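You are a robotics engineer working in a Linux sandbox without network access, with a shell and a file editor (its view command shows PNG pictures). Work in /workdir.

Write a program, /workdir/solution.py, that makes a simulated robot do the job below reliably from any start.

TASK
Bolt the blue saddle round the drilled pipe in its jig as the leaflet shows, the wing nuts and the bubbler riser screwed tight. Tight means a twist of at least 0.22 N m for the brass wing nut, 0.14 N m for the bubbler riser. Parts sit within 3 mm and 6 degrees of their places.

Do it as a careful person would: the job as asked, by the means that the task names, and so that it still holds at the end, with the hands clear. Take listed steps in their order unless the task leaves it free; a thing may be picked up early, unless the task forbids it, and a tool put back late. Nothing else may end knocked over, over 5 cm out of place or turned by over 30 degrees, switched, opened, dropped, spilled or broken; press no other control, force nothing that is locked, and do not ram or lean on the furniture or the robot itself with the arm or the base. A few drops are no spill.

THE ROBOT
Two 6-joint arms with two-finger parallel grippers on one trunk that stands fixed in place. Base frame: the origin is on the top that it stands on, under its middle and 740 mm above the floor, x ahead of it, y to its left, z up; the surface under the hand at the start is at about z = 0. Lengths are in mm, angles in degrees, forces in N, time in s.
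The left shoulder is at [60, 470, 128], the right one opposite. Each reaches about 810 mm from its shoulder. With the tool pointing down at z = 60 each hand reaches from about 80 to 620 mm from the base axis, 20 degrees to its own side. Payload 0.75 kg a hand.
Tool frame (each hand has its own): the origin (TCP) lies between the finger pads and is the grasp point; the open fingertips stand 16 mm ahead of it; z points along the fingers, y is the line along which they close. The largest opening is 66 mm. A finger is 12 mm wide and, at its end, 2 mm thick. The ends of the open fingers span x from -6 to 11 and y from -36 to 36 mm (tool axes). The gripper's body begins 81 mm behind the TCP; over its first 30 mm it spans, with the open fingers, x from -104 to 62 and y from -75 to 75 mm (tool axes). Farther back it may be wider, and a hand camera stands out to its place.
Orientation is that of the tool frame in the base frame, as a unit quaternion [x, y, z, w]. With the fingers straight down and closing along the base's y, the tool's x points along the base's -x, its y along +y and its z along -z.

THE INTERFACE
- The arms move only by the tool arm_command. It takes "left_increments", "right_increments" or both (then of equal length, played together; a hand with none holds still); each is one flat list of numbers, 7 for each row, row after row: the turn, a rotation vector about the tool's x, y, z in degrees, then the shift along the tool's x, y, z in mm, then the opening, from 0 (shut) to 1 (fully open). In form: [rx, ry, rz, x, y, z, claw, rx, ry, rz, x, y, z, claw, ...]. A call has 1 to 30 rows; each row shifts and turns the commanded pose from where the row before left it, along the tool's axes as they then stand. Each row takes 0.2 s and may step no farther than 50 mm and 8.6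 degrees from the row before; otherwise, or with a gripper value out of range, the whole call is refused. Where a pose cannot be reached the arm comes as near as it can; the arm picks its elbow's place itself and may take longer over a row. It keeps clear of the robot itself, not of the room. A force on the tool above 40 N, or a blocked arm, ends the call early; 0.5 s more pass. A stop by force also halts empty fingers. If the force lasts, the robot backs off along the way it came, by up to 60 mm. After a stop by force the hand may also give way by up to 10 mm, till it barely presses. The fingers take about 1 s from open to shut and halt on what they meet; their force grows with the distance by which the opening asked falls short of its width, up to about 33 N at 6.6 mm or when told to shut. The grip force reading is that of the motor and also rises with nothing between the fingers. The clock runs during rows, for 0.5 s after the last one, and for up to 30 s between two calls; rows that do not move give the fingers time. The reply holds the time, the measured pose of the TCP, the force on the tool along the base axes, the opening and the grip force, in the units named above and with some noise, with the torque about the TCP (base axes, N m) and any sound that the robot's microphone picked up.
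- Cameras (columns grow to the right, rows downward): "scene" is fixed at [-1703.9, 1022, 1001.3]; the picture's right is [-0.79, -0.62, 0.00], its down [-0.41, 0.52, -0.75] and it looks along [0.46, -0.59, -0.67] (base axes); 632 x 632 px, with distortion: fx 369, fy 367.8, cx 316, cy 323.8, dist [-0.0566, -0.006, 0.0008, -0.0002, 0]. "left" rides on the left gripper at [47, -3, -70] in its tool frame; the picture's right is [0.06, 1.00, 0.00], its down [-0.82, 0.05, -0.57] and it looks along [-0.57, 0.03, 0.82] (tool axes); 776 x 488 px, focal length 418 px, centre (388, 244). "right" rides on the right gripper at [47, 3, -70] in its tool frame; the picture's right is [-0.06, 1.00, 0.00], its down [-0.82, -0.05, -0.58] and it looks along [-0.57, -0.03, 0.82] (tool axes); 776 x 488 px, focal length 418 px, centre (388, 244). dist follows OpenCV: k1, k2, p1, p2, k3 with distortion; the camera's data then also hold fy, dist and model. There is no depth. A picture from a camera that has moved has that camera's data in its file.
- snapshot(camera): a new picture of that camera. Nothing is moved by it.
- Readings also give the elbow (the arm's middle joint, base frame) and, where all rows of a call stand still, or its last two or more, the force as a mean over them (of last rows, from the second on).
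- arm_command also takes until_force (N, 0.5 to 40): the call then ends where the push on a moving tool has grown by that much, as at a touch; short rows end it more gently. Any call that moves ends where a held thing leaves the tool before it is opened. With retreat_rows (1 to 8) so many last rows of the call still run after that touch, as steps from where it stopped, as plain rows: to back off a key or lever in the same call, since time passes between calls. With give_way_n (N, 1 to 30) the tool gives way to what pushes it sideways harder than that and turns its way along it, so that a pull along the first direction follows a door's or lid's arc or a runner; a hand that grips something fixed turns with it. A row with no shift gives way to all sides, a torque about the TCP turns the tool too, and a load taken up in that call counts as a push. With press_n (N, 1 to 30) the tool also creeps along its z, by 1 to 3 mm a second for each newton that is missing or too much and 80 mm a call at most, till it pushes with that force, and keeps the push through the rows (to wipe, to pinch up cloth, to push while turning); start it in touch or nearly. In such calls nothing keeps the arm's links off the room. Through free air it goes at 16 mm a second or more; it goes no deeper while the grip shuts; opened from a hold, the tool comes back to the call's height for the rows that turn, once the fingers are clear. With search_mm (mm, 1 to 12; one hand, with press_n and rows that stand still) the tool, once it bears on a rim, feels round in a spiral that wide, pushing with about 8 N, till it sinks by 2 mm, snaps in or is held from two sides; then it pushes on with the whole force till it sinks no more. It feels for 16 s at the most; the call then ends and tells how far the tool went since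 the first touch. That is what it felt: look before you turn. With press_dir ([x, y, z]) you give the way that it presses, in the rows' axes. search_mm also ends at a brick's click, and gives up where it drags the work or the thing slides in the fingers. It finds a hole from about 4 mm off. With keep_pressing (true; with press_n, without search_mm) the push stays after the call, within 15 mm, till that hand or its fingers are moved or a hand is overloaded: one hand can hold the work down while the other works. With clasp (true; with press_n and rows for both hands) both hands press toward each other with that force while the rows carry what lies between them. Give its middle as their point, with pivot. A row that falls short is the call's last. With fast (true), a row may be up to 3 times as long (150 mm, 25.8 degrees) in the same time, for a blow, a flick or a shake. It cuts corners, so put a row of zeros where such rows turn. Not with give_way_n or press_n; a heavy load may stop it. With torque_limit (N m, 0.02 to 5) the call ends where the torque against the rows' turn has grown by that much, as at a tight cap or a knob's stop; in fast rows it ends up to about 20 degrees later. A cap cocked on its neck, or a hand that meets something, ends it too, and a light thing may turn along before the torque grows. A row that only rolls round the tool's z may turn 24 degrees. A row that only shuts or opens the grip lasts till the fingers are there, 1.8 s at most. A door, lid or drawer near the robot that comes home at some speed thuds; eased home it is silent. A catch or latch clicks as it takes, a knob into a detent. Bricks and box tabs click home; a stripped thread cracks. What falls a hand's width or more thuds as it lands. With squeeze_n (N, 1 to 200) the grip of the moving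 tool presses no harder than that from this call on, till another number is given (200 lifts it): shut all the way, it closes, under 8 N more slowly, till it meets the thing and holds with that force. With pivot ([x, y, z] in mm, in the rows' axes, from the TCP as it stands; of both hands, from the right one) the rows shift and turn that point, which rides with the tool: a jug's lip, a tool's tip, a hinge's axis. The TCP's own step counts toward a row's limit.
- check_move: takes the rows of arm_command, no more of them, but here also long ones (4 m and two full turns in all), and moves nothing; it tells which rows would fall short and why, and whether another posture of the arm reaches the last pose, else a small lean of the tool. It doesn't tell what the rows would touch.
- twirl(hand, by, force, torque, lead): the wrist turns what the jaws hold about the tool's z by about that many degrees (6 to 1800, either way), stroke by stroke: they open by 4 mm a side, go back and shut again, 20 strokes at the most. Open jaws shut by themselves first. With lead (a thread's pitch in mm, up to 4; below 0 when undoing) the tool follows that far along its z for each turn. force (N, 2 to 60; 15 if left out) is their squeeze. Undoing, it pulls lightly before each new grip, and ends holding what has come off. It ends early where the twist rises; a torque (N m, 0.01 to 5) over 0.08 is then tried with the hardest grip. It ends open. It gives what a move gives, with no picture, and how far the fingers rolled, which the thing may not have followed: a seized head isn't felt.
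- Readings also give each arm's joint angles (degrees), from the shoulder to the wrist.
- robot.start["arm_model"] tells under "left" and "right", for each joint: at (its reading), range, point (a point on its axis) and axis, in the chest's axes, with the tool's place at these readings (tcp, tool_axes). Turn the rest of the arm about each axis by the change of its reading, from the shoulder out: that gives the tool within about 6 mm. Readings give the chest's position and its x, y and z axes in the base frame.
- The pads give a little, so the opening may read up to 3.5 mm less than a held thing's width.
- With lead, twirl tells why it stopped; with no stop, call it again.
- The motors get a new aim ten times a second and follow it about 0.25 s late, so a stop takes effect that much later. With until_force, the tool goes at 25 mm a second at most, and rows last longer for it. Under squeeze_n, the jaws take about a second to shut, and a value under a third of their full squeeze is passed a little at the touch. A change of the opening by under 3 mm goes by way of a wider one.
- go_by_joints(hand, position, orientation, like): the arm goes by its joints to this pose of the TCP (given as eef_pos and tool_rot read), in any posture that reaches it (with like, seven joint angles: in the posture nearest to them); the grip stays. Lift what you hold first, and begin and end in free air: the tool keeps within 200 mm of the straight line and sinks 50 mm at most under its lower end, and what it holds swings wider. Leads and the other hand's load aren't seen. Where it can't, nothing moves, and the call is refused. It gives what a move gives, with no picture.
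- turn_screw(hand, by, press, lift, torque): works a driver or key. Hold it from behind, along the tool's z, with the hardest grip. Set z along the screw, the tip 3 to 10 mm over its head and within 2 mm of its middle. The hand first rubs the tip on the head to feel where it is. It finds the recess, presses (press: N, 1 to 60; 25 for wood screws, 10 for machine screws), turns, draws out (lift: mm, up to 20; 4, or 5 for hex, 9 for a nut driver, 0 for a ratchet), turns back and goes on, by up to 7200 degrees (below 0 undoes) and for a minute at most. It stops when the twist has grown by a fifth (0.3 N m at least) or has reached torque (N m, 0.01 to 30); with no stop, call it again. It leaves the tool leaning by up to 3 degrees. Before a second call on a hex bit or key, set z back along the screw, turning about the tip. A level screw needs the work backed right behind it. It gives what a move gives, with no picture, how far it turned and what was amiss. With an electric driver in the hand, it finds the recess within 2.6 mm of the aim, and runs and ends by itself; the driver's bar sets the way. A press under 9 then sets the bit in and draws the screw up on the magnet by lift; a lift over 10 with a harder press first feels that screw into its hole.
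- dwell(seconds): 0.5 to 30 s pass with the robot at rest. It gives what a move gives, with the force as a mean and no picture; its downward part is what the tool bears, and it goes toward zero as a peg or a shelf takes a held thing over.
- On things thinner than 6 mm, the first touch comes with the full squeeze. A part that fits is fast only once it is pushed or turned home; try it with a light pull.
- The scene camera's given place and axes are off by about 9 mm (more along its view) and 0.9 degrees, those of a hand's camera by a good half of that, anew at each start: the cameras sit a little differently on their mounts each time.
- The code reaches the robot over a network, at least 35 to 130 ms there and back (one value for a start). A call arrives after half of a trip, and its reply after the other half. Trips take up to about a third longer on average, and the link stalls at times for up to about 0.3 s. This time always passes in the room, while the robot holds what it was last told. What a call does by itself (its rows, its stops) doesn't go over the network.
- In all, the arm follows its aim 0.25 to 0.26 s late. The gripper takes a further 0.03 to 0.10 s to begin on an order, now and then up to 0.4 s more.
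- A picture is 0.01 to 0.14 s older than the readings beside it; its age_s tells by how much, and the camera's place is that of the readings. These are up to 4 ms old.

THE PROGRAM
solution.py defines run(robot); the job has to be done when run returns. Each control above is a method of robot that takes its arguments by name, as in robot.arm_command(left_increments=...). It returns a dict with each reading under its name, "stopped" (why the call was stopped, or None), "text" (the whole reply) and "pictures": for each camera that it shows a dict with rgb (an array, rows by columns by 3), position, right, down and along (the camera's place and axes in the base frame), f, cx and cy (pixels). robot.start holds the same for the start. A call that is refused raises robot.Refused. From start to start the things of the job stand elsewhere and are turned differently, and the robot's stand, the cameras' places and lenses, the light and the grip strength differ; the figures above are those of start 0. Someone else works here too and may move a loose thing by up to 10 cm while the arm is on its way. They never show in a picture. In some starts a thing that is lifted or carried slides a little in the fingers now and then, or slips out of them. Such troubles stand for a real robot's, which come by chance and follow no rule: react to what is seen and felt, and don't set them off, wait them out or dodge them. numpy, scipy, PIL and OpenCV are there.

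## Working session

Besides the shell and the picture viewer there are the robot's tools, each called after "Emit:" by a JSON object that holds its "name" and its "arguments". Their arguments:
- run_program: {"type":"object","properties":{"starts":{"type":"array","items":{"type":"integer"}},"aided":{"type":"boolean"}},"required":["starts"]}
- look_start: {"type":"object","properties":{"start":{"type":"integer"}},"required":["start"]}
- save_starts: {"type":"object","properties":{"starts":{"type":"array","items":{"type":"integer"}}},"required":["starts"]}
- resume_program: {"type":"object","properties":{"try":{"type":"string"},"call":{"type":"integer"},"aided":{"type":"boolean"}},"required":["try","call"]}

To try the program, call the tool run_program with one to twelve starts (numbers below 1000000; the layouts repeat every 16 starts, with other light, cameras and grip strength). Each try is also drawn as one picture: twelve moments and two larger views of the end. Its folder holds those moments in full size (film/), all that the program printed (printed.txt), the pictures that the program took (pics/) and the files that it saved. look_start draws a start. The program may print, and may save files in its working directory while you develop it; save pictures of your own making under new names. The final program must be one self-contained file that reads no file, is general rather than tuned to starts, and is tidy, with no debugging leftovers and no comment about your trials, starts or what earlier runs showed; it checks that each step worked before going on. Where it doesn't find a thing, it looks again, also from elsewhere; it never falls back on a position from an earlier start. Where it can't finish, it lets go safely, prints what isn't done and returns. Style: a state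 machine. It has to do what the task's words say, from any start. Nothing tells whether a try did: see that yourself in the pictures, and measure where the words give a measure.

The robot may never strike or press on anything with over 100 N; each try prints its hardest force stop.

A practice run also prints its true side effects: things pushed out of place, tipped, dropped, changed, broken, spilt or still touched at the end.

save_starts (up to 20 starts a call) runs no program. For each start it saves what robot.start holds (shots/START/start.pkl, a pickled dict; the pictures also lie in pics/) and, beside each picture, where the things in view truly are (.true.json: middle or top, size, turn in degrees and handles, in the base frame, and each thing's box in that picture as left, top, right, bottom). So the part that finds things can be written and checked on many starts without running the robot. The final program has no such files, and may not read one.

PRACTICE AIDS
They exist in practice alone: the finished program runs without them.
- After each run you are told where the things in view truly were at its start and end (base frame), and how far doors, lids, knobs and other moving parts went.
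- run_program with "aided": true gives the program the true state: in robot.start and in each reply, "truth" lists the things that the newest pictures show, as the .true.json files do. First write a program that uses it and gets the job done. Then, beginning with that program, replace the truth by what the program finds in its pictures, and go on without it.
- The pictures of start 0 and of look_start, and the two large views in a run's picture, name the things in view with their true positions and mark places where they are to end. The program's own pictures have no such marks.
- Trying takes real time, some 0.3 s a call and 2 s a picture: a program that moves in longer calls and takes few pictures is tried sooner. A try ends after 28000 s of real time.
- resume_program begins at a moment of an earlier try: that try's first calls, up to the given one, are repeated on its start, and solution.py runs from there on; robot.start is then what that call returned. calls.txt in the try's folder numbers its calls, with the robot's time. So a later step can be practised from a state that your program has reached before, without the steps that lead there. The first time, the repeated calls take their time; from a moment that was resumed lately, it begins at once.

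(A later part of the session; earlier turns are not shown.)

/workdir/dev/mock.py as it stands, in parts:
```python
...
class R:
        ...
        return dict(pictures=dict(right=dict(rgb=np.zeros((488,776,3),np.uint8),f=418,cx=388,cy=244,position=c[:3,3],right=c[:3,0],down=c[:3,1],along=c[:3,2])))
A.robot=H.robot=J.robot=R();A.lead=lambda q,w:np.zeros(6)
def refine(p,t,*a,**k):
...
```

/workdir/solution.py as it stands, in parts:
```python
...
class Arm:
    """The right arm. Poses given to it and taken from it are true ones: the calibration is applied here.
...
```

```bash
cd /workdir; cat src/e_arm.py src/h_kinds.py
```

```text
# ---------------------------------------------------------------- the arm

FULL_OPENING, FINGERTIP, PAD_X = 66.0, 16.0, 2.5
DOWN = np.diag([-1.0, 1.0, -1.0, 1.0])


class Trouble(Exception):
    """A step did not work out."""


class Barred(Trouble):
    """There is no free way to a pose; nothing has moved."""


def finger_solids(opening):
    """Both fingers in the tool frame: the tapered blades first, then their knuckles."""
    blades, knuckles = [], []
    for side in (-1, 1):
        rings = []
        for z, back, front, inner, outer in ((-42.0, -22.6, 20.1, 5.9, 27.4), (15.95, -1.2, 8.9, -0.1, 1.3)):
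            y0, y1 = sorted(side * (opening / 2 + y) for y in (inner, outer))
            rings.append([(back, y0, z), (front, y0, z), (front, y1, z), (back, y1, z)])
        blades.append(Solid(rings, lines={0: 0.0}))
        knuckles.append(block(-25, 25.5, side * (opening / 2 + 6), side * (opening / 2 + 45), -55, -42, trust=0))
    return blades + knuckles


@cache
def hand_solids(opening):
    """The fingers, their slides, the camera, the gripper's body and the wrist."""
    return finger_solids(opening) + [
        block(-25, 25.5, -opening / 2 - 45, opening / 2 + 45, -81, -55), block(35, 80, -24, 24, -110, -56),
        block(-35, 62, -75, 75, -130, -81), block(-104, 62, -32, 32, -160, -81), block(-45, 45, -45, 45, -250, -160)]


class Arm:
    """The right arm. Poses given to it and taken from it are true ones: the calibration is applied here.

    The joints stick, so each is commanded past its goal by a lead that depends on the way it moves.
    """

    def __init__(self, robot):
        self.robot = robot
        self.offsets, self.mount, self.base = np.zeros(6), CAMERA_MOUNT, np.eye(4)
        camera = self.camera_as_read(robot.start["pictures"]["right"])
        self.bias = (camera @ inv(CAMERA_MOUNT))[:3, 3] - robot.start["right_eef_pos"]
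        self.take(robot.start)
        self.command, self.claw = self.read, self.opening
        self.learned = np.zeros((2, 6))

    @staticmethod
    def camera_as_read(data):
        u, _, v = np.linalg.svd(np.array([data["right"], data["down"], data["along"]], float).T)
        return frame(data["position"], u @ v)

    def take(self, reply):
        self.reply = reply
        self.read = frame(self.bias + reply["right_eef_pos"], Rotation.from_quat(reply["right_tool_rot"]).as_matrix())
        self.opening = reply["right_opening"]

    @property
    def q(self):
        return joints_for(self.read) + self.offsets

    @property
    def tool(self):
        return self.base @ forward(self.q)

    def joints(self, tool):
        return joints_for(inv(self.base) @ tool)

    def look(self):
        """A picture is a little older than its readings, so the arm is given time to come to rest."""
        time.sleep(0.2)
        data = self.robot.snapshot(camera="right")["pictures"]["right"]
        self.read = self.camera_as_read(data) @ inv(CAMERA_MOUNT)
        return self.develop(data, self.opening)

    def develop(self, data, opening):
        picture = Picture(data)
        picture.q_read = joints_for(self.camera_as_read(data) @ inv(CAMERA_MOUNT))
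        picture.opening = opening
        self.register(picture)
        return picture

    def register(self, picture, margin=4):
        """Give the picture its true pose and mark what the fingers cover."""
        picture.tool = self.base @ forward(picture.q_read + self.offsets)
        picture.camera = picture.tool @ self.mount
        picture.view = inv(picture.camera)
        mask = np.zeros(picture.blind.shape, np.uint8)
        for solid in finger_solids(picture.opening):
            corners = picture.project(apply(inv(self.mount), solid.rings.reshape(-1, 3)))
            cv2.fillConvexPoly(mask, cv2.convexHull(np.rint(corners).astype(np.int32)), 1)
        picture.set_blind(cv2.dilate(mask, cv2.getStructuringElement(cv2.MORPH_ELLIPSE, (2 * margin + 1,) * 2)) > 0)

    def lead(self, q, way):
        reach = (306 * np.sin(np.radians(q[1] + 11.3)) + FOREARM * np.sin(np.radians(q[1] + q[2]))) / 100
        rising = np.array([0.2, 0.0, 0.2, 0.05, 0.05, 0.2]) + self.learned[1]
        falling = np.array([-0.2, min(-0.4, 0.6 - 0.45 * reach), -0.65, -0.05, -0.05, -0.2]) + self.learned[0]
        return np.where(way > 0, rising, falling)

    def path(self, start, goal, step, swing):
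        """Evenly spaced poses up to goal; the roll goes the way that stays within the wrist's range."""
        tip = swing_to(start[:3, 2], goal[:3, 2])
        roll = yaw_of((turn(tip) @ start[:3, :3]).T @ goal[:3, :3])
        wrist = joints_for(goal)[5] - joints_for(start)[5]
        roll = wrist + wrap(roll - wrist)
        shift = goal[:3, 3] - start[:3, 3]
        count = max(1, int(np.ceil(max(norm(shift) / step, np.hypot(norm(tip), roll) / swing))))
        return [frame(start[:3, 3] + k * shift, turn(k * tip) @ start[:3, :3] @ turn([0, 0, k * roll]))
                for k in np.arange(1, count + 1) / count]

    def arc(self, start, goal, step, swing):
        """Poses up to goal with all joints turning evenly."""
        a, b = self.joints(start), self.joints(goal)
        count = 1 + int(max(1.2 * norm(goal[:3, 3] - start[:3, 3]) / step, norm((b - a) * [1, 1, 1, 1, 1, 0.4]) / swing))
        return [self.base @ forward(a + k * (b - a)) for k in np.arange(1, count + 1) / count]

    def strain(self, tool):
        """How awkward a pose is for the arm; infinite if it cannot be held."""
        q = self.joints(tool)
        span = norm(tool[:3, 3] - HAND * tool[:3, 2] - SHOULDER)
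        if span > 600 or q[4] < 12 or (q < JOINT_LOW + 4).any() or (q > JOINT_HIGH - 4).any():
            return np.inf
        return (max(span - 550, 0) / 25) ** 2 + (q[5] / 170) ** 4

    def allows(self, tool):
        """Whether the robot would take the hand to a pose; near its own body it may not."""
        if norm(tool[:2, 3] - SHOULDER[:2]) > 270 and norm(tool[:2, 3]) > 220:
            return True
        way = [*self.arc(self.tool, pose(z=100) @ tool, 150, 25), tool]
        commands = [self.command] + [forward(self.joints(t) - self.offsets) for t in way]
        steps = [six(inv(a) @ b) for a, b in zip(commands, commands[1:])]
        try:
            reply = self.robot.check_move(right_increments=[float(v) for step in steps for v in (*step[3:], *step[:3], 1)])
        except self.robot.Refused:
            return True
        return f" {len(steps)} (row" not in reply["text"]

    def send(self, commands, claw=None, hold=0, **options):
        """Play commanded poses, given as they would be read."""
        self.claw = self.claw if claw is None else claw
        grip = float(np.clip(self.claw / FULL_OPENING, 0, 1))
        longer = 3 if options.get("fast") else 1
        rows = []
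        for command in commands:
            step = six(inv(self.command) @ command)
            pieces = int(max(norm(step[:3]) / 49.0, norm(step[3:]) / 8.4) / longer) + 1
            for k in range(pieces, 0, -1):
                step = six(inv(self.command) @ command) / k
                step = np.r_[step[:3].round(1), step[3:].round(2)]
                rows.append([*step[3:], *step[:3], grip])
                self.command = self.command @ pose(*step)
        rows += [[0.0] * 6 + [grip]] * hold
        for first in range(0, len(rows), 30):
            self.take(self.robot.arm_command(
                right_increments=[float(v) for row in rows[first:first + 30] for v in row], **options))
            if self.reply["stopped"] or "out of reach" in self.reply["text"]:
                self.command = self.read
                return False
        return True

    def follow(self, poses, claw=None, hold=0, learn=True, slack=0.12, **options):
        """Go through true poses, leading each joint by its friction."""
        at, aim = self.q, joints_for(self.command) + self.offsets
        way, turned_at, commands = np.zeros(6), at, []
        for target in poses:
            q = self.joints(target)
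            moving = np.abs(q - at) > slack
            turned_at = np.where(moving & (np.sign(q - at) != way), at, turned_at)
            way, at = np.where(moving, np.sign(q - at), way), np.where(moving, q, at)
            aim = np.where(moving, q + self.lead(q, way), aim)
            commands.append(forward(np.clip(aim - self.offsets, JOINT_LOW + 0.5, JOINT_HIGH - 0.5)))
        done = self.send(commands, claw, hold, **options)
        if done and learn:
            for j in np.flatnonzero(np.abs(at - turned_at) > 0.6):
                miss = np.clip(at[j] - self.q[j], -0.6, 0.6)
                self.learned[:, j] += miss * np.where([way[j] < 0, way[j] > 0], 0.5, 0.15)
            self.learned = np.clip(self.learned, -1.2, 1.2)
        return done

    def move(self, *goals, step=40.0, swing=7.5, **how):
        poses, start = [], self.tool
        for goal in goals:
            poses += self.path(start, goal, step, swing)
            start = goal
        return self.follow(poses, **how)

    def levers(self, point):
        """Where a point of the tool is, and how it goes for each degree of the three big joints."""
        q = self.q
        return slopes(lambda big: apply(self.base @ forward(np.r_[big, q[3:]]), point), q[:3])

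    def idle(self):
        """The command under which none of the three big joints is about to slip."""
        q = self.q
        return np.r_[(q + (self.lead(q, 1) + self.lead(q, -1)) / 2)[:3], (joints_for(self.command) + self.offsets)[3:]]

    def creep(self, change, rows=2, **options):
        """Turn some joints by a little, while the others stay stuck where they are."""
        q, way = self.q, np.sign(change)
        aim = joints_for(self.command) + self.offsets
        edge = q + self.lead(q, way) - 0.08 * way
        aim = np.where(way, way * np.maximum(way * aim, way * edge) + change, self.idle())
        step = gap(forward(aim - self.offsets), self.command)
        return self.send([nudged(self.command, step * np.sqrt(k / rows)) for k in range(1, rows + 1)], **options)

    def line_up(self, point, target, above, within, height=0.8, tries=16):
        """Creep until a point of the tool stands above a target, such that the shoulder alone can take it there."""
        for _ in range(tries):
            at, levers = self.levers(point)
            shear = np.eye(3)
            shear[:2, 2] = -levers[:2, 1] / levers[2, 1]
            miss, levers = shear @ (target - at) + [0, 0, above], shear @ levers
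            if norm(miss[:2]) < within and abs(miss[2]) < height:
                return True
            change = np.zeros(6)
            change[[0, 2]] = np.linalg.solve(levers[:2, ::2], miss[:2])
            change[[0, 2]] *= np.abs(change[[0, 2]]) * norm(levers[:2, ::2].T) > 0.65 * within
            rise = miss[2] - levers[2] @ change[:3]
            change[1] = rise / levers[2, 1] * (abs(rise) > 0.7 * height)
            if not self.creep(np.sign(change) * np.clip(0.8 * np.abs(change), 0.05, 1.0)):
                break
        return False

    def sink(self, depth, point, **options):
        """Lower a point of the tool by turning the shoulder alone."""
        return self.creep(np.eye(6)[1] * (0.08 - depth / self.levers(point)[1][2, 1]), 2 + int(abs(depth) / 2), **options)

    def resync(self, command=None):
        """Give the command outright, since the robot may have changed it. For free air only."""
        self.command = forward(self.idle() - self.offsets) if command is None else command
        try:
            self.take(self.robot.go_by_joints(
                hand="right", position=(self.command[:3, 3] - self.bias).tolist(), like=self.reply["right_joint angles"],
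                orientation=Rotation.from_matrix(self.command[:3, :3]).as_quat().tolist()))
        except self.robot.Refused:
            print('  refused resync')  #dbg
            self.command = self.read if command is None else command
# ---------------------------------------------------------------- kinds of things

PALE, STEEL, BLACK, WOOD = (0.0, 0.0, 0.085), (0.04, -0.06, 0.1), (-0.04, -0.02, 0.08), (0.15, -0.3, 0.12)
BRASS, ORANGE, GREEN, BLUE = (0.1, -0.58, 0.2), (0.65, -0.42, 0.24), (-0.52, -0.45, 0.19), (-0.4, 0.48, 0.25)
UP = np.array([0.0, 0.0, 1.0])


class Grip:
    """The pads close on a handle of a part; the fingertips reach past its middle by depth.

    tool is the hand's pose in the part's frame as it comes, and hold the part's pose in the hand's frame afterwards:
    a part that is taken askew comes square between the pads.
    """

    def __init__(self, handle, depth, yaw=0, tilt=0, roll=0, skew=0):
        self.handle, self.point, self.width, self.angles = handle, handle.point, handle.width, (yaw, tilt, roll, skew)
        self.cost = handle.cost + 1.5 * handle.depths.index(depth) + abs(skew) / 5
        self.straight = np.hypot(tilt, roll) < 35 and not handle.cost
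        self.pad = np.array([PAD_X, 0, FINGERTIP - depth])
        self.opening = min(self.width + (12 if handle.cost < 4 else 8), FULL_OPENING)
        outer, inner = pose(*self.point, rz=yaw) @ pose(rx=roll), pose(ry=tilt) @ DOWN @ pose(*-self.pad)
        self.tool, self.hold = outer @ pose(rx=skew) @ inner, inv(outer @ inner)


class Handle:
    """A place where a part can be gripped. With no yaws it is round."""

    def __init__(self, point, width, depths, yaws=None, rolls=(0,), tilts=range(-48, 49, 12), skews=(0,), cost=0.0):
        self.point, self.width, self.depths = np.array(point, float), width, depths
        self.yaws, self.rolls, self.tilts, self.skews, self.cost = yaws, rolls, tilts, skews, cost

    def grips(self, place, topples):
        """The grips from above, with the part at a place."""
        upright, level = lean_of(place) < 10, np.degrees(np.arctan2(place[2, 1], place[2, 0]))
        yaws = self.yaws or np.arange(0, 360, 15) + (0 if upright else level)
        tilts = range(-180, 180, 6) if topples and not upright else self.tilts
        angles = grid(yaws, tilts, self.rolls, self.skews)
        turns = Rotation.from_euler("ZXY", np.c_[angles[:, 0], angles[:, 2] + angles[:, 3], angles[:, 1]], degrees=True)
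        return [Grip(self, depth, *row) for row in angles[turns.apply(UP) @ place[2, :3] > 0.5] for depth in self.depths]


class Kind:
    """How to know a thing: its shape, its hues by height, the turn after which it looks the same,
    the radius of the blob that it makes, and the heights at which it may stand."""

    def __init__(self, name, mesh, hues, period, radius, heights=(0.0,), handles=(), topples=True):
        self.name, self.mesh, self.hues, self.period, self.radius = name, mesh, hues, period, radius
        self.heights, self.handles, self.topples = heights, handles, topples
        self.middle = (mesh.points.min(0) + mesh.points.max(0)) / 2
        self.size = norm(mesh.points - self.middle).max()

    def yaws(self, period):
        count = max(int(np.ceil(np.radians(period) * self.size / 5)), 1)
        return np.arange(count) * period / count

    def twins(self, place):
        """The poses in which it looks the same."""
        return [place @ pose(rz=yaw) for yaw in range(0, 360, self.period or 15)]

    def alike(self, a, b):
        """Whether it looks much the same in two poses, apart from their x and y."""
        spin = wrap(yaw_of(inv(a) @ b), self.period or 1)
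        return angle_between(a[:3, 2], b[:3, 2]) < 15 and abs(spin) < 15 and abs(a[2, 3] - b[2, 3]) < 6

    @cached_property
    def faces(self):
        """The normals of its hull, each divided by that face's distance from the centre of weight."""
        planes = ConvexHull(self.mesh.points - self.mesh.cloud.mean(0)).equations
        return planes[:, :3] / -planes[:, 3:]

    def settled(self, ups):
        """For each direction of it that points up as it is let go on the table, the one that does in the end."""
        for _ in range(12):
            ups = -unit(self.faces[(ups @ self.faces.T).argmin(1)])
        return ups

    def grounded(self, attitude):
        """Its pose on the table, with its middle over the origin."""
        return frame([*-attitude[:2, :3] @ self.middle, -(self.mesh.points @ attitude[2, :3]).min()], attitude)

    @cached_property
    def upright(self):
        """Its poses when it stands as it should."""
        return [pose(z=z, rz=yaw) for z in self.heights for yaw in self.yaws(self.period)]

    @cached_property
    def fallen(self):
        """Its poses when it lies in some other way."""
        rests, twins = [UP], np.array(self.twins(np.eye(4)))[:, :3, :3]
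        for up in self.settled(unit(grid(*[about(1, 0.25) + 0.01] * 3))) if self.topples else ():
            if angle_between((twins @ up)[:, None], np.array(rests)).min() > 14:
                rests.append(up)
        return [pose(rz=yaw) @ self.grounded(pose(0, 0, 0, *swing_to(up, UP)))
                for up in rests[1:] for yaw in self.yaws(360 if up[2] > -0.999 else self.period)]


ACROSS, ALONG = (-90, 90), (0, 180)
BOLTS = Kind("bolt", BOLT, {8: PALE}, 60, 7, handles=[
    Handle((0, 0, 24), 8, (7,)), Handle((0, 0, 20), 8, (3.5, 2, 0.5), cost=2),
    Handle((0, 0, 12), 8, (3.5, 2), cost=5), Handle((0, 0, 2.6), 14, (4, 2), cost=6)])
LOWERS = Kind("lower saddle half", LOWER, {15: BLUE}, 180, 45, handles=[
    Handle((0, 0, 3.5), 48, (2,), ACROSS), Handle((0, 0, 0.5), 23.5, (2, 0), ALONG, cost=1),
    *(Handle((0, y, 17), 48, (6, 1), ACROSS, cost=4) for y in (-42, -21, 21, 42)),
    *(Handle((x, 0, 3.4), 6.8, (6,), ALONG, ACROSS, cost=1) for x in (-17, 17)),
    *(Handle((x, y, 17.4), 4.6, (6,), ALONG, ACROSS, cost=8) for x in (-17, 17) for y in (-32, 32))])
PIPES = Kind("pipe", PIPE, {25: PALE}, 180, 90, (PIPE_RADIUS, 25.0), topples=False, handles=[
    Handle((x, 0, 0), 2 * PIPE_RADIUS, (4.5,), ALONG, range(-180, 180, 12), cost=abs(x) / 3) for x in (0, -20, 20, -42, 42)])
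GROMMETS = Kind("grommet", GROMMET, {13: ORANGE}, 0, 9, (0.0, 8.0), handles=[
    Handle((0, 0, 17.5), 14, (4.5, 2.5, 0.5)), Handle((0, 0, 3.5), 11, (2.5, 0.5), cost=3),
    Handle((0, 0, 9.6), 22, (4, 1.5), cost=7), Handle((0, 0, 10.6), 21.2, (2,), range(0, 360, 30), ACROSS, cost=9)])
OUTLETS = Kind("saddle outlet", OUTLET, {12: BLUE}, 180, 45, handles=[
    Handle((0, 0, 37), 29, (8,), ALONG), Handle((0, 0, 37), 29, (8, 4), cost=1),
    *(Handle((0, y, 4), 48, (6, 1), ACROSS, cost=6) for y in (-42, -21, 21, 42)),
    *(Handle((x, y, 2.3), 4.6, (6,), ALONG, ACROSS, cost=8) for x in (-17, 17) for y in (-32, 32))])
WASHERS = Kind("washer", WASHER, {1: STEEL, 17: STEEL}, 0, 9, (0.0, 16.0), topples=False, handles=[
    Handle((0, 0, 0.9), 20, (5.5, 3.5, 2, 0.5, -0.7), tilts=(0, 12, 24, 36))])
NUTS = Kind("wing nut", NUT, {10: BRASS}, 180, 9, handles=[
    Handle((0, 0, 6), 14.5, (3, 0.5), ALONG, skews=(0, -12, 12, -24, 24)), Handle((0, 0, 19), 34.5, (4, 2, 0), ACROSS, cost=2),
    Handle((0, 0, 6.3), 12.7, (0.5, -2), ALONG, ACROSS, skews=(0, -15, 15), cost=9),
    Handle((0, 0, -0.5), 16.3, (3, 1), (-120, -90, -60, 60, 90, 120), cost=9),
    *(Handle((x, 0, 19), 8.5, (3, 1), ACROSS, cost=12) for x in (-13, 13))])
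RISERS = Kind("bubbler riser", RISER, {15: BLACK, 78: GREEN}, 0, 12, handles=[
    Handle((0, 0, 72), 26.3, (8, 5)), *(Handle((0, 0, z), 21, (7, 4), cost=4) for z in (48, 20))])
RACKS = Kind("washer board", RACK, {8: WOOD}, 360, 70, topples=False)
CRADLES = Kind("pipe rest", CRADLE, {10: WOOD}, 180, 90, topples=False)


class Thing:
    """Something on the bench. A part that is fitted also has a seat: its pose in the jig's frame."""

    def __init__(self, mesh, place, kind=None, merit=1.0):
        self.mesh, self.pose, self.kind, self.merit = mesh, place, kind, merit
        self.seat = None

    @property
    def middle(self):
        return apply(self.pose, self.kind.middle)

    def distance(self, points):
        """How far points lie outside its box."""
        planes = self.mesh.box.planes
        return (apply(inv(self.pose), points) @ planes[:, :3].T + planes[:, 3]).max(-1)

    def body(self, picture):
        return self.mesh, picture.view @ self.pose

    def grips(self):
        return [grip for handle in self.kind.handles for grip in handle.grips(self.pose, self.kind.topples)]


# ---------------------------------------------------------------- the leaflet's steps

class Step:
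    """A part and its seat in the jig's frame.

    On its way down the part passes gates: heights over its seat at which it must be centred, on the seat or on the
    part of an earlier step. It is let go at the height release, and then has some play along and about its axes.
    A part with a thread has its pitch, the twist that makes it tight, and the handle by which it is turned.
    """

    def __init__(self, kind, seat, gates, release, play, pitch=0.0, twist=0.0, handle=None):
        self.kind, self.seat, self.gates, self.release, self.play = kind, seat, gates, release, np.array(play)
        self.entry, self.base = gates[0]
        self.pitch, self.twist, self.handle = pitch, twist, handle
        self.part, self.tight, self.passes = None, False, 0

    @property
    def height(self):
        return self.part.seat[2, 3] - self.seat[2, 3]

    @property
    def done(self):
        return bool(self.part) and (self.tight or not self.twist)

    def mouth(self):
        """Where its part, as it truly sits, takes the next one: at its top, or at the grommet's flange."""
        return apply(self.part.seat, (9.6 if self.kind is GROMMETS else self.kind.mesh.points[:, 2].max()) * UP)[:2]

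    def aim(self):
        """The seat, centred on the part that it is entered on."""
        return frame([*self.base.mouth(), self.seat[2, 3]], self.seat) if self.base else self.seat

    def sits_well(self):
        seat = self.part.seat
        centred = self.kind is not GROMMETS or norm(self.mouth() - self.base.mouth()) < 1.6
        return (centred and norm(seat[:2, 3] - self.aim()[:2, 3]) < 3.5 and self.height < max(self.release, 0) + 3
                and lean_of(seat) < 4 + 2 * self.play[3])


def leaflet_steps():
    sides = (POST_X, -POST_X)
    bolts = [Step(BOLTS, pose(x, 0, POST_TOP - 5), [(5, None)], -2, (0.7, 0.7, 0.3, 1.5, 1.5, 10)) for x in sides]
    lower = Step(LOWERS, pose(z=25.5, rz=90), [(25.6, None)], -1, (1, 1, 1, 1.5, 1.5, 1.5))
    pipe = Step(PIPES, pose(z=47.6, rz=90), [(20, None)], 2, (1, 0.5, 0.7, 4, 0.5, 0.5))
    grommet = Step(GROMMETS, pose(z=55.8), [(8.5, pipe), (2.5, pipe)], 0.5, (1, 1, 1, 5, 5, 1))
    outlet = Step(OUTLETS, pose(z=49.3, rz=90), [(16.9, None), (7, grommet)], 0.7, (1, 1, 1, 3, 1, 1))
    washers = [Step(WASHERS, pose(x, 0, 54.4), [(11.8, bolt)], 4, (0.7, 0.7, 2, 5, 5, 1)) for x, bolt in zip(sides, bolts)]
    nuts = [Step(NUTS, pose(x, 0, 56.2), [(10, bolt)], 7, (0.7, 0.7, 1.5, 1.5, 1.5, 12), 1.25, 0.22,
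                 Handle((0, 0, 10), 14.5, (3,))) for x, bolt in zip(sides, bolts)]
    riser = Step(RISERS, pose(z=82.6), [(10.8, outlet)], 6, (1, 1, 1.5, 1.5, 1.5, 1), 1.81, 0.14, RISERS.handles[0])
    return [*bolts, lower, pipe, grommet, outlet, *washers, *nuts, riser]
```

```bash
cd /workdir; cat dev/lib.py | head -90; cat dev/build.py; cat dev/ed.py; cat dev/g.sh
```

```text
import glob,sys,os
sys.path.insert(0,'/workdir/dev')
for _f in sorted(glob.glob('/workdir/src/[a-y]_*.py')): exec(compile(open(_f).read(),_f,'exec'))
from data import *
from sheet import sheet
np.set_printoptions(suppress=True,linewidth=170,precision=2)
def pic(v):
    d=dict(v['cam']);d['rgb']=cv2.imread(v['file'])[...,::-1]
    return Picture(d)
def draw(p,items,scale=2,box=None,pad=15,gain=1.0,spacing=3):
    """items: (mesh,t)"""
    im=cv2.resize(np.clip(p.rgb[...,::-1]*float(gain),0,255).astype(np.uint8),None,fx=scale,fy=scale,interpolation=cv2.INTER_CUBIC);allp=[]
    for k,(m,t) in enumerate(items):
        o=Outline(p,m,t,[it for j,it in enumerate(items) if j!=k],spacing)
        if not len(o.points): continue
        px,_=o.place(t)
        if k==0: allp.append(px)
        for u in (px+.5)*scale-.5: cv2.circle(im,(int(round(u[0]*8)),int(round(u[1]*8))),6,[(0,0,255),(255,0,255),(0,255,255),(255,255,0)][k%4],-1,cv2.LINE_AA,3)
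    if box=='auto' and allp:
        a=np.concatenate(allp);box=[*np.maximum(a.min(0)-pad,0),*(a.max(0)+pad)]
    if box is not None and box!='auto':
        b=[max(0,int(x*scale)) for x in box];im=im[b[1]:b[3],b[0]:b[2]]
    return im
def shape_ba(build,P,free,pics,ts,reaches=(3,2,1.5,1,1,1),pose_info=None,others=None,sig=1.0,spacing=3):
    """ts: poses of the object in each camera; each is refined freely (with a weak prior)."""
    P=dict(P);ts=list(ts);n=len(free);P0=dict(P);t0=list(ts)
    for reach in reaches:
        M=build(P);dM=[(build({**P,k:P[k]+.01}).points-M.points)/.01 for k in free]
        H=np.eye(n)/sig**2;g=np.array([P0[k]-P[k] for k in free])/sig**2;blocks=[];rms=[]
        for j,(p,t) in enumerate(zip(pics,ts)):
            o=Outline(p,M,t,others[j] if others else (),spacing)
            if len(o.points)<5: blocks.append(None);continue
            px,nr=o.place(t);off,cl=p.edges_near(px,nr,reach)
            f=lambda pts,tt:(p.project(apply(tt,pts))*nr).sum(1)
            b,Jp=slopes(lambda x:f(o.points,nudged(t,x)),np.zeros(6))
            e=M.ends[o.edges]
            Js=np.stack([(f(o.points+.01*(d[e[:,0]]*(1-o.share)+d[e[:,1]]*o.share),t)-b)/.01 for d in dM],1)
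            w=o.weights*cl/(1+(off/(.55*reach))**2);rms.append(np.sqrt((w*off**2).sum()/w.sum()))
            I=np.eye(6)*.01 if pose_info is None else pose_info
            A=Jp.T@(Jp*w[:,None])+I;B=Jp.T@(Js*w[:,None]);c=Jp.T@(w*off)+I@gap(t0[j],t)
            H+=Js.T@(Js*w[:,None])-B.T@np.linalg.solve(A,B);g+=Js.T@(w*off)-B.T@np.linalg.solve(A,c);blocks.append((A,B,c))
        d=np.linalg.solve(H,g)
        for k,x in zip(free,d): P[k]+=x
        ts=[t if b is None else nudged(t,np.linalg.solve(b[0],b[2]-b[1]@d)) for t,b in zip(ts,blocks)]
    print('rms',round(np.mean(rms),3),{k:round(float(P[k]),2) for k in P})
    return P,ts
def dark_blind(p):
    p.blind=cv2.dilate(cv2.morphologyEx((p.smooth.max(2)-p.smooth.min(2)<12).astype(np.uint8)*(p.smooth.max(2)<75),cv2.MORPH_OPEN,np.ones((15,15))),np.ones((9,9)))>0
    return p
def offline(run,x=None):
    """registered pictures of a run, the calibration and all truth seen"""
    V,L=load(run)
    if x is None: x=pickle.load(open(run+'/cal.pkl','rb'))
    A=Arm.__new__(Arm);A.offsets,A.mount,A.base=Calibration.chain(x);C=Calibration(A);C.x=x
    P=[A.develop(dict(v['cam'],rgb=cv2.imread(v['file'])[...,::-1]),v['opening']) for v in V if v['side']=='right']
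    T={}
    for n,k,r in L:
        for o in r.get('truth') or []: T.setdefault((o['name'],*np.round(o['centre'][:2],-1)),o)
    return A,C,P,list(T.values())
import io
class _Log: pass
class _U(pickle.Unpickler):
    def persistent_load(s,k): return globals().get('Trouble' if k[1]=='Gone' else k[1])
    def find_class(s,m,n): return globals()[n] if n in globals() and not m.startswith(('numpy','builtins')) else super().find_class(m,n)
def truth(n): return ''
def checkpoint(*a): pass
def job_at(run,call=None):
    """the checkpointed Job of a run (the last one by default)"""
    exec(compile(open('/workdir/src/z_job.py').read(),'z_job','exec'),globals())
    S=pickle.load(open(f'/workdir/runs/{run}/states.pkl','rb'))
    return _U(io.BytesIO(S[call or max(S)][1])).load()
def shots(run,J,ids):
    V,L=load('/workdir/runs/'+run);out=[]
    for i in ids:
        v=V[i];p=J.hand.arm.develop(dict(v['cam'],rgb=cv2.imread(v['file'])[...,::-1]),v['opening']);p.truth=v['truth'] or [];p.index=i;out.append(p)
    return out
def crop(p,point,mm,items=(),size=350,gain=1.0,spacing=4,label=''):
    c=apply(p.view,point);u=p.project(c);r=mm*p.f/max(c[2],10)
    im=draw(p,[(t.mesh,p.view@t.pose) for t in items],4,gain=gain,spacing=spacing)
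    M=np.array([[size/8/r,0,-(u[0]-r)*size/2/r],[0,size/8/r,-(u[1]-r)*size/2/r]])
    im=cv2.warpAffine(im,M,(size,size),flags=cv2.INTER_AREA);cv2.putText(im,f'{getattr(p,"index","")} {label}',(3,14),0,.5,(0,255,255),1);return im
def recal(run,J):
    """replace the job's calibration by a replay of the survey's with the present code"""
    V,L=load('/workdir/runs/'+run);A=J.hand.arm
    A.offsets,A.mount,A.base=Calibration.chain(np.zeros(17));C=J.hand.calibration=Calibration(A)
    dev=lambda v:A.develop(dict(v['cam'],rgb=cv2.imread(v['file'])[...,::-1]),v['opening'])
    P=[dev(v) for v in V[:13]]
    next((i for i in (0,9,12,1) if C.spot_jig(P[i],np.array([300,-200.]))),None)
    for p in P: A.register(p);C.see_jig(p)
    for v in V[13:20]: C.see_jig(dev(v))
import glob,sys,pickle,base64,zlib
"""build.py final | dev [files] [run@call]"""
parts=[open(f).read().strip('\n') for f in sorted(glob.glob('/workdir/src/*.py'))]
s='\n\n\n'.join(parts)+'\n'
if sys.argv[1]=='final': s=''.join(l for l in s.splitlines(True) if not l.rstrip().endswith('#dbg'))
else:
    for f in sys.argv[2:]:
        if '@' in f:
            run,call=f.split('@');st=pickle.load(open(f'/workdir/runs/{run}/states.pkl','rb'))[int(call)]
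            s+=f"\nCALL0={call}\nSTATE={base64.b64encode(zlib.compress(st[1])).decode()!r}\n";print('state',st[0])
        else: s+='\n\n'+open(f).read()
    s+=open('/workdir/dev/wrap.py').read()
compile(s,'solution.py','exec')
open('/workdir/solution.py','w').write(s)
def sub(f,a,b):
    s=open(f).read();assert s.count(a)==1,(f,a,s.count(a));open(f,'w').write(s.replace(a,b))
def between(f,a,b,new):
    s=open(f).read();i=s.index(a);k=s.index(b,i) if b else len(s);open(f,'w').write(s[:i]+new+s[k:])
A,B,C,E,F,G,H,I,J,K,Z=['/workdir/src/'+n+'.py' for n in 'a_geom b_mesh c_view e_arm f_models g_calib h_kinds i_find j_room k_hand z_job'.split()]
#!/bin/bash
# g.sh RUN REGEX : matching lines of a log, compactly
grep -E "$2" /workdir/runs/$1/out.txt | sed 's/np.float64//g; s/np.int64//g; s/array//g; s/  */ /g' | cut -c1-${W:-170}
```

```bash
cd /workdir; cat src/g_calib.py; cat src/c_view.py; nproc; free -g
```

```text
# ---------------------------------------------------------------- calibration at the jig

def viewpoint(target, distance, yaw, pitch=0.0, roll=0.0, off_axis=18.0):
    """The tool pose that shows the target in the free part of the picture, ahead of the fingers."""
    axes = pose(rz=yaw) @ pose(ry=-pitch) @ pose(rx=roll) @ DOWN
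    sight = np.array([-np.sin(np.radians(off_axis)), 0, np.cos(np.radians(off_axis))])
    return frame(np.asarray(target) - axes[:3, :3] @ (distance * sight + CAMERA_MOUNT[:3, 3]), axes)


def radial(azimuth, radius, height, pitch=0.0, spin=0.0):
    """A tool pose in polar terms about the shoulder; the fingers point outward by pitch."""
    return pose(*SHOULDER[:2], rz=azimuth) @ pose(radius, 0, height, ry=-pitch) @ pose(rz=spin) @ DOWN


class Calibration:
    """What the readings miss, from pictures of the jig.

    x holds five joint offsets, the camera's seat (6), the height and lean of the arm's base (3) and the jig's place (3).
    """

    SIGMAS = np.r_[1.5, 1.5, [3] * 3, 4, 4, 9, [0.35] * 3, 1.5, 0.4, 0.4, 15, 15, 5]
    READING_NOISE = np.diag(np.r_[[0.15] * 3, [0.06] * 3] ** 2)

    def __init__(self, arm):
        self.arm = arm
        self.x, self.mean, self.information = np.zeros(17), np.zeros(17), precision(self.SIGMAS)
        self.covariance = np.linalg.inv(self.information)
        self.sightings = []

    @property
    def jig(self):
        return pose(*self.x[14:16], rz=self.x[16])

    @staticmethod
    def chain(x):
        """Joint offsets, camera seat and base."""
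        base = pose(*SHOULDER + [0, 0, x[11]], *x[12:14]) @ pose(*-SHOULDER)
        return np.r_[0, x[:5]], CAMERA_MOUNT @ pose(*x[5:11]), base

    def jig_in_camera(self, x, q_read):
        offsets, mount, base = self.chain(x)
        return inv(base @ forward(q_read + offsets) @ mount) @ pose(*x[14:16], rz=x[16])

    def spot_jig(self, picture, near):
        """Look for the jig round a point of the table. Tells whether it was found."""
        outline = Outline(picture, JIG, picture.view @ pose(*near), spacing=10, whole=True)
        shifts = grid(np.arange(-140, 141, 5), np.arange(-200, 201, 5), [0]) @ picture.camera[:3, :3]
        poses = [picture.view @ pose(*near, rz=yaw) for yaw in range(-44, 45, 4)]
        found = picture.camera @ outline.search(poses, shifts, 4)[0]
        self.x[14:] = self.mean[14:] = *found[:2, 3], yaw_of(found)
        self.information[14:, 14:] = precision(60, 60, 15)
        return self.see_jig(picture)

    def see_jig(self, picture, hiders=(), leeway=1):
        """Take in a picture of the jig; hiders are (mesh, pose in the camera frame). Tells whether it was of use.
        Where much of the jig should show and doesn't, it is sought with more leeway."""
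        expected = self.jig_in_camera(self.x, picture.q_read)
        jacobian = slopes(lambda x: gap(self.jig_in_camera(x, picture.q_read), expected), self.x)[1]
        doubt = leeway ** 2 * (jacobian @ self.covariance @ jacobian.T + self.READING_NOISE)
        outline = Outline(picture, JIG, expected, hiders, spacing=8)
        self.support = 0  #dbg
        if len(outline.points) < 40:
            return False
        start, blur = np.zeros(6), np.sqrt(doubt[0, 0] + doubt[1, 1]) * picture.f / abs(expected[2, 3])
        if blur > 2.5:
            span, twist = min(3 * blur, 45) * expected[2, 3] / picture.f, min(3 * np.sqrt(doubt[5, 5]), 6)
            poses = [nudged(expected, [0, 0, 0, 0, 0, a]) for a in np.linspace(-twist, twist, 9)]
            start = gap(outline.search(poses, grid(*[np.linspace(-span, span, 31)] * 2, [0]), 4)[0], expected)
        fit = Fit(lambda x: [(picture, JIG, nudged(expected, x), True)] + [(picture, *h, False) for h in hiders],
                  start, np.zeros(6), np.linalg.inv(doubt), (5, 4, 3, 2, 1.5, 1, 1) if blur > 2.5 else (2.5, 1.5, 1, 1))
        self.support = fit.support.get(0, 0)  #dbg
        if fit.support.get(0, 0) < 0.48 + 0.02 * leeway or fit.x @ np.linalg.solve(doubt, fit.x) > 100:
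            return leeway == 1 and len(outline.points) > 150 and self.see_jig(picture, hiders, 6)
        unpulled = fit.x + np.linalg.solve(fit.information + 1e-6 * np.eye(6), np.linalg.solve(doubt, fit.x))
        known = np.linalg.inv(np.linalg.inv(0.15 * fit.information + 1e-6 * np.eye(6)) + self.READING_NOISE)
        self.sightings.append((picture.q_read, nudged(expected, unpulled), known))
        self.solve()
        self.arm.register(picture)
        return True

    def solve(self):
        for _ in range(2):
            information, pull = self.information.copy(), self.information @ (self.mean - self.x)
            for q_read, seen, known in self.sightings:
                miss, jacobian = slopes(lambda x: gap(self.jig_in_camera(x, q_read), seen), self.x)
                known = known / max(1.0, miss @ known @ miss / 20) if len(self.sightings) > 8 else known
                information += jacobian.T @ known @ jacobian
                pull -= jacobian.T @ known @ miss
            self.covariance = np.linalg.inv(information)
            self.x = self.x + self.covariance @ pull
        self.arm.offsets, self.arm.mount, self.arm.base = self.chain(self.x)
# ---------------------------------------------------------------- pictures and edge fitting

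OPPONENT = np.array([[0.35, 0.45, 0.20], [1.10, -1.10, 0.0], [-0.45, -0.45, 0.90]], np.float32)


class Picture:
    """One picture of a hand camera; 'blind' marks the pixels that the fingers cover."""

    def __init__(self, data):
        self.rgb = np.ascontiguousarray(data["rgb"][..., :3])
        self.height, self.width = self.rgb.shape[:2]
        self.f = float(data["f"])
        self.centre = np.array([data["cx"], data["cy"]], float) - 0.5
        self.colour = self.smooth @ OPPONENT.T
        self.set_blind(np.zeros((self.height, self.width), bool))

    @property
    def smooth(self):
        return cv2.GaussianBlur(self.rgb.astype(np.float32), (0, 0), 0.7)

    def set_blind(self, mask):
        self.blind, self._bins = mask, {}

    def project(self, points):
        return points[..., :2] / np.maximum(points[..., 2:], 1.0) * self.f + self.centre

    def ray(self, pixel):
        pixel = np.asarray(pixel, float)
        return np.concatenate([(pixel - self.centre) / self.f, np.ones(pixel.shape[:-1] + (1,))], -1)

    def look_up(self, image, pixels):
        u = np.clip(np.rint(pixels[..., 0]), 0, self.width - 1).astype(int)
        v = np.clip(np.rint(pixels[..., 1]), 0, self.height - 1).astype(int)
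        return image[v, u]

    def shows(self, pixels, margin=3):
        inside = ((pixels >= margin) & (pixels < [self.width - margin, self.height - margin])).all(-1)
        return inside & ~self.look_up(self.blind, pixels)

    def silhouette(self, bodies, margin=0):
        """The pixels that bodies cover, given as (mesh, pose in the camera frame)."""
        mask = np.zeros((self.height, self.width), np.uint8)
        for mesh, t in bodies:
            quads = apply(t, mesh.points)[mesh.quads[mesh.facing(inv(t)[:3, 3])]]
            for quad in self.project(quads[(quads[..., 2] > 5).all(1)]):
                cv2.fillConvexPoly(mask, np.rint(quad).astype(np.int32), 1)
        return cv2.dilate(mask, cv2.getStructuringElement(cv2.MORPH_ELLIPSE, (2 * margin + 1,) * 2)) > 0

    @cached_property
    def chroma(self):
        """Red and blue against green, on a log scale."""
        tone = np.log(self.smooth + 20)
        return (tone[..., ::2] - tone[..., 1:2]).astype(np.float16)

    def likeness(self, hues, pixels):
        """How much the pixels look like one of the hues, from 0 to 1."""
        chroma = self.look_up(self.chroma, pixels).astype(float)
        return np.max([np.exp(-0.5 * (norm(chroma - hue[:2]) / hue[2]) ** 2) for hue in hues], 0)

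    def edge_bins(self, spread):
        """For eight directions, how clearly an edge runs across that direction, in percent."""
        if spread not in self._bins:
            tone = np.log(self.smooth + 30) @ (OPPONENT * np.float32([[0.6], [1.0], [1.0]])).T
            tone = cv2.GaussianBlur(tone, (0, 0), 0.45 * spread)
            dx, dy = cv2.Sobel(tone, -1, 1, 0) / 8, cv2.Sobel(tone, -1, 0, 1) / 8
            xx, xy, yy = (dx * dx).sum(2), (dx * dy).sum(2), (dy * dy).sum(2)
            power = xx + yy + (0.05 / (0.8 + 0.45 * spread)) ** 2
            bins = [((xx - yy) * np.cos(a) + 2 * xy * np.sin(a)) / power for a in np.arange(8) * np.pi / 4]
            bins = np.rint(100 * np.maximum(np.stack(bins, -1), -0.3)).astype(np.int8)
            bins[self.blind] = 0
            bins[[0, -1]] = bins[:, [0, -1]] = 0
            self._bins[spread] = bins
        return self._bins[spread]

    def edges_near(self, pixels, normals, reach):
        """For each point, the offset along its normal of the likeliest edge, and that edge's clarity."""
        steps = np.arange(-2 * reach - 1.5, 2 * reach + 1.6, 0.5)
        line = pixels[:, None] + steps[None, :, None] * normals[:, None]
        along = normals[:, None, ::-1] * [1, -1]
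        profile = sum(cv2.remap(self.colour, (line + k * along).astype(np.float32), None, cv2.INTER_LINEAR,
                                borderMode=cv2.BORDER_REPLICATE) for k in (-1, 0, 1)) / 3
        slope = norm(profile[:, 2:] - profile[:, :-2])
        before, here, after = slope[:, :-2], slope[:, 1:-1], slope[:, 2:]
        peak = (here >= before) & (here > after) & self.shows(line[:, 2:-2], 2)
        offset = steps[2:-2] + 0.25 * np.clip((before - after) / np.minimum(before - 2 * here + after, -1e-6), -1, 1)
        merit = peak * here / (here + 15) * np.exp(-0.5 * (offset / reach) ** 2)
        best = np.arange(len(pixels)), merit.argmax(1)
        return offset[best], (merit[best] > 0) * here[best] ** 2 / (here[best] ** 2 + 36)


def hidden(points, bodies):
    """Which points (camera frame) lie behind the bodies, given as (mesh, pose in the camera frame)."""
    covered = np.zeros(len(points), bool)
    if not len(points):
        return covered
    rays = np.c_[points[:, :2] / points[:, 2:], np.ones(len(points))].astype(np.float32)
    for mesh, t in bodies:
        quads = apply(t, mesh.points)[mesh.quads[mesh.facing(inv(t)[:3, 3])]]
        quads = quads[(quads[..., 2] > 5).all(1)]
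        flat = quads[..., :2] / quads[..., 2:]
        quads = quads[((flat.max(1) > rays[:, :2].min(0)) & (flat.min(1) < rays[:, :2].max(0))).all(1)]
        faces = np.concatenate([quads[:, [0, 1, 2]], quads[:, [0, 2, 3]]])
        faces = faces[np.abs(np.linalg.det(faces)) > 1e-3]
        if len(faces):
            shares = (rays @ np.linalg.inv(faces).astype(np.float32).transpose(1, 2, 0).reshape(3, -1))
            a, b, c = np.split(shares, 3, axis=1)
            nearer = (a + b + c) * (points[:, 2:] - 0.7).astype(np.float32) > 1
            covered |= ((np.minimum(np.minimum(a, b), c) >= 0) & nearer).any(1)
    return covered


class Outline:
    """Points on those edges of a mesh that a picture should show."""

    def __init__(self, picture, mesh, t, others=(), spacing=4.0, whole=False):
        front = mesh.facing(inv(t)[:3, 3])[mesh.sides]
        rim = front[:, 0] != front[:, 1]
        edges = np.flatnonzero(rim | (mesh.crease & front[:, 0]))
        ends = apply(t, mesh.points[mesh.ends[edges]])
        length = norm(picture.project(ends[:, 1]) - picture.project(ends[:, 0])) * (ends[..., 2] > 15).all(1)
        run = np.r_[0, np.cumsum(np.minimum(length, 1500))]
        marks = np.arange(spacing / 2, run[-1], spacing)
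        at = np.searchsorted(run, marks) - 1
        share = ((marks - run[at]) / np.diff(run)[at])[:, None]
        seen = ends[at, 0] * (1 - share) + ends[at, 1] * share
        keep = picture.shows(picture.project(seen)) | whole
        keep[keep] = ~hidden(seen[keep], [(mesh, t), *others])
        self.edges, self.share = edges[at[keep]], share[keep]
        a, b = mesh.points[mesh.ends[self.edges]].transpose(1, 0, 2)
        self.points, self.ways = a + (b - a) * self.share, unit(b - a)
        self.weights = mesh.trust[self.edges] * np.where(rim[self.edges], 1.0, 0.7)
        self.picture = picture

    def place(self, t):
        """Pixels and normals with the mesh at pose t."""
        points = apply(t, self.points)
        pixels = self.picture.project(points)
        way = unit(self.picture.project(points + 0.1 * self.ways @ t[:3, :3].T) - pixels)
        return pixels, way[:, ::-1] * [1, -1]

    def sweep(self, t, shifts, spread):
        """Mean edge clarity under the outline at pose t, for each of many shifts along the camera's axes."""
        picture, normals = self.picture, self.place(t)[1]
        which = np.rint(np.arctan2(normals[:, 1], normals[:, 0]) * 8 / np.pi).astype(np.int32) % 8
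        points, shifts = apply(t, self.points).astype(np.float32), np.asarray(shifts, np.float32)
        bins, weights = picture.edge_bins(spread).ravel(), np.float32(self.weights / max(100 * self.weights.sum(), 1e-9))
        out = []
        for first in range(0, len(shifts), 400):
            x, y, z = (shifts[first:first + 400, k, None] + points[:, k] for k in range(3))
            scale = picture.f / np.maximum(z, 1)
            u = np.clip(x * scale + float(picture.centre[0] + 0.5), 0, picture.width - 1).astype(np.int32)
            v = np.clip(y * scale + float(picture.centre[1] + 0.5), 0, picture.height - 1).astype(np.int32)
            out.append(bins.take((v * picture.width + u) * 8 + which) @ weights)
        return np.concatenate(out)

    def search(self, poses, shifts, spread):
        """The best of some poses under many shifts, and its score."""
        merit = np.array([self.sweep(t, shifts, spread) for t in poses])
        i, k = np.unravel_index(merit.argmax(), merit.shape)
        return pose(*shifts[k]) @ poses[i], merit[i, k]


class Fit:
    """Gauss-Newton fit of parameters x to the edges in pictures.

    layout(x) lists (picture, mesh, pose in the camera frame, fitted); a mesh that is not fitted only hides.
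    """

    def __init__(self, layout, x, mean, information, reaches=(4, 2.5, 1.5, 1.0, 1.0), spacing=4.0):
        x = np.array(x, float)
        for reach in reaches:
            items = layout(x)
            found = []
            for i, (picture, mesh, t, fitted) in enumerate(items):
                if fitted:
                    others = [(m, u) for k, (p, m, u, _) in enumerate(items) if p is picture and k != i]
                    outline = Outline(picture, mesh, t, others, spacing)
                    if len(outline.points):
                        pixels, normals = outline.place(t)
                        offset, clarity = picture.edges_near(pixels, normals, reach)
                        found.append((i, outline, normals, (pixels * normals).sum(1) + offset, clarity))
            self.x, self.information, self.support, self.seen = x, 0 * information, {}, {}
            if not found:
                return

            def misses(y):
                at = layout(y)
                return np.concatenate([(o.picture.project(apply(at[i][2], o.points)) * n).sum(1) - aim
                                       for i, o, n, aim, _ in found])

            miss, jacobian = slopes(misses, x)
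            weight = np.concatenate([o.weights * clarity for _, o, _, _, clarity in found]) * spacing / 4
            step = np.zeros(len(x))
            for _ in range(4):
                robust = weight / (1 + ((miss + jacobian @ step) / (0.55 * reach)) ** 2)
                own = jacobian.T @ (jacobian * robust[:, None])
                step = np.linalg.solve(own + information, information @ (mean - x) - jacobian.T @ (robust * miss))
            x = x + step
            close = np.abs(miss + jacobian @ step) < 1.0
            for i, outline, _, _, clarity in found:
                hit, close = close[:len(clarity)], close[len(clarity):]
                self.seen[i] = outline.weights.sum() * spacing
                self.support[i] = (outline.weights * clarity * hit).sum() / outline.weights.sum()
            self.x, self.information = x, own
2
               total        used        free      shared  buff/cache   available
Mem:               3           0           3           0           0           3
Swap:              0           0           0
```

```bash
cd /workdir; python3 - <<'E'
s=open('dev/mock.py').read()
s=s.replace("A.robot=H.robot=J.robot=R();","H.tried=[];Arm.allows=lambda *a:True;time.sleep=lambda s:0\nA.robot=H.robot=J.robot=R();")
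open('dev/mock.py','w').write(s)
E
time python3 dev/mock.py 020_start3 42 2>&1 | grep -v '^   ' | cut -c1-140 | tail -40
```

```text
  wound 179 True -0.1
>> choose wing nut 469.0
>> tighten wing nut 469.0
  seated wing nut 0.8 0.8 [0. 0. 0. 0. 0. 0.] [ -40.      0.     56.71   -0.     -0.   -175.21] 
  wound 179 True -0.1
>> choose wing nut 489.0
>> tighten wing nut 489.0
  seated wing nut 0.8 0.8 [0. 0. 0. 0. 0. 0.] [ 40.    -0.    56.09   0.     0.   175.96] 
  wound -33 True 0.0
>> choose wing nut 497.8
>> tighten wing nut 497.8
  seated wing nut 0.8 0.8 [0. 0. 0. 0. 0. 0.] [ -40.     -0.     56.09   -0.     -0.   -175.22] 
  wound -33 True 0.0
>> choose wing nut 506.6
>> fetch bubbler riser 506.6
  grip bubbler riser 1.2 (array([ 0.,  0., 72.]), array([2.5, 0. , 8. ]), (np.int64(75), np.int64(0), np.int64(0), np.int64(0)))
  pick 16 True 0.8 0.8 [0. 0. 0. 0. 0. 0.]
  pick 2 True 0.8 0.8 [0. 0. 0. 0. 0. 0.]
  settled [-0.52 -0.04  0.38 -0.28  0.09  0.08]
  shut 24 0 [-0.52 -0.04  0.38 -0.28  0.09  0.08]
  load 0.8 24 [ 0.  0.  0. -0.  0.  0.]
>> fit bubbler riser 514.8
  load 0.8 24 [-0.  0.  0. -0. -0. -0.]
  seated saddle outlet 0.8 0.8 [0. 0. 0. 0. 0. 0.] [  0.     0.    49.3    0.     0.   -89.99] 
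  load 0.8 24 [ 0.  0. -0. -0. -0.  0.]
  gate 10.8 (0, 0) [0. 0.] jig 0.7467226478701176 [-0.14  0.01 13.03  0.03  0.09 -0.05]
>> check bubbler riser 538.4
  seated bubbler riser 0.8 0.8 [0. 0. 0. 0. 0. 0.] [   0.      0.     88.6    -0.     -0.   -110.95] 
>> choose bubbler riser 538.4
>> tighten bubbler riser 538.4
  seated bubbler riser 0.8 0.8 [0. 0. 0. 0. 0. 0.] [   0.      0.     88.6    -0.     -0.   -110.95] 
  wound 1281 False -0.4
>> choose bubbler riser 603.2
>> tighten bubbler riser 603.2
  seated bubbler riser 0.8 0.8 [0. 0. 0. 0. 0. 0.] [   0.      0.     82.16   -0.     -0.   -110.95] 
  wound 5 True -0.5
>> choose bubbler riser 611.4
>> finish None 611.4
Done: the saddle is bolted round the pipe; the wing nuts and the riser are tight.
334 92 13.726389646530151
real	0m21.567s
user	0m14.217s
sys	0m5.657s
```

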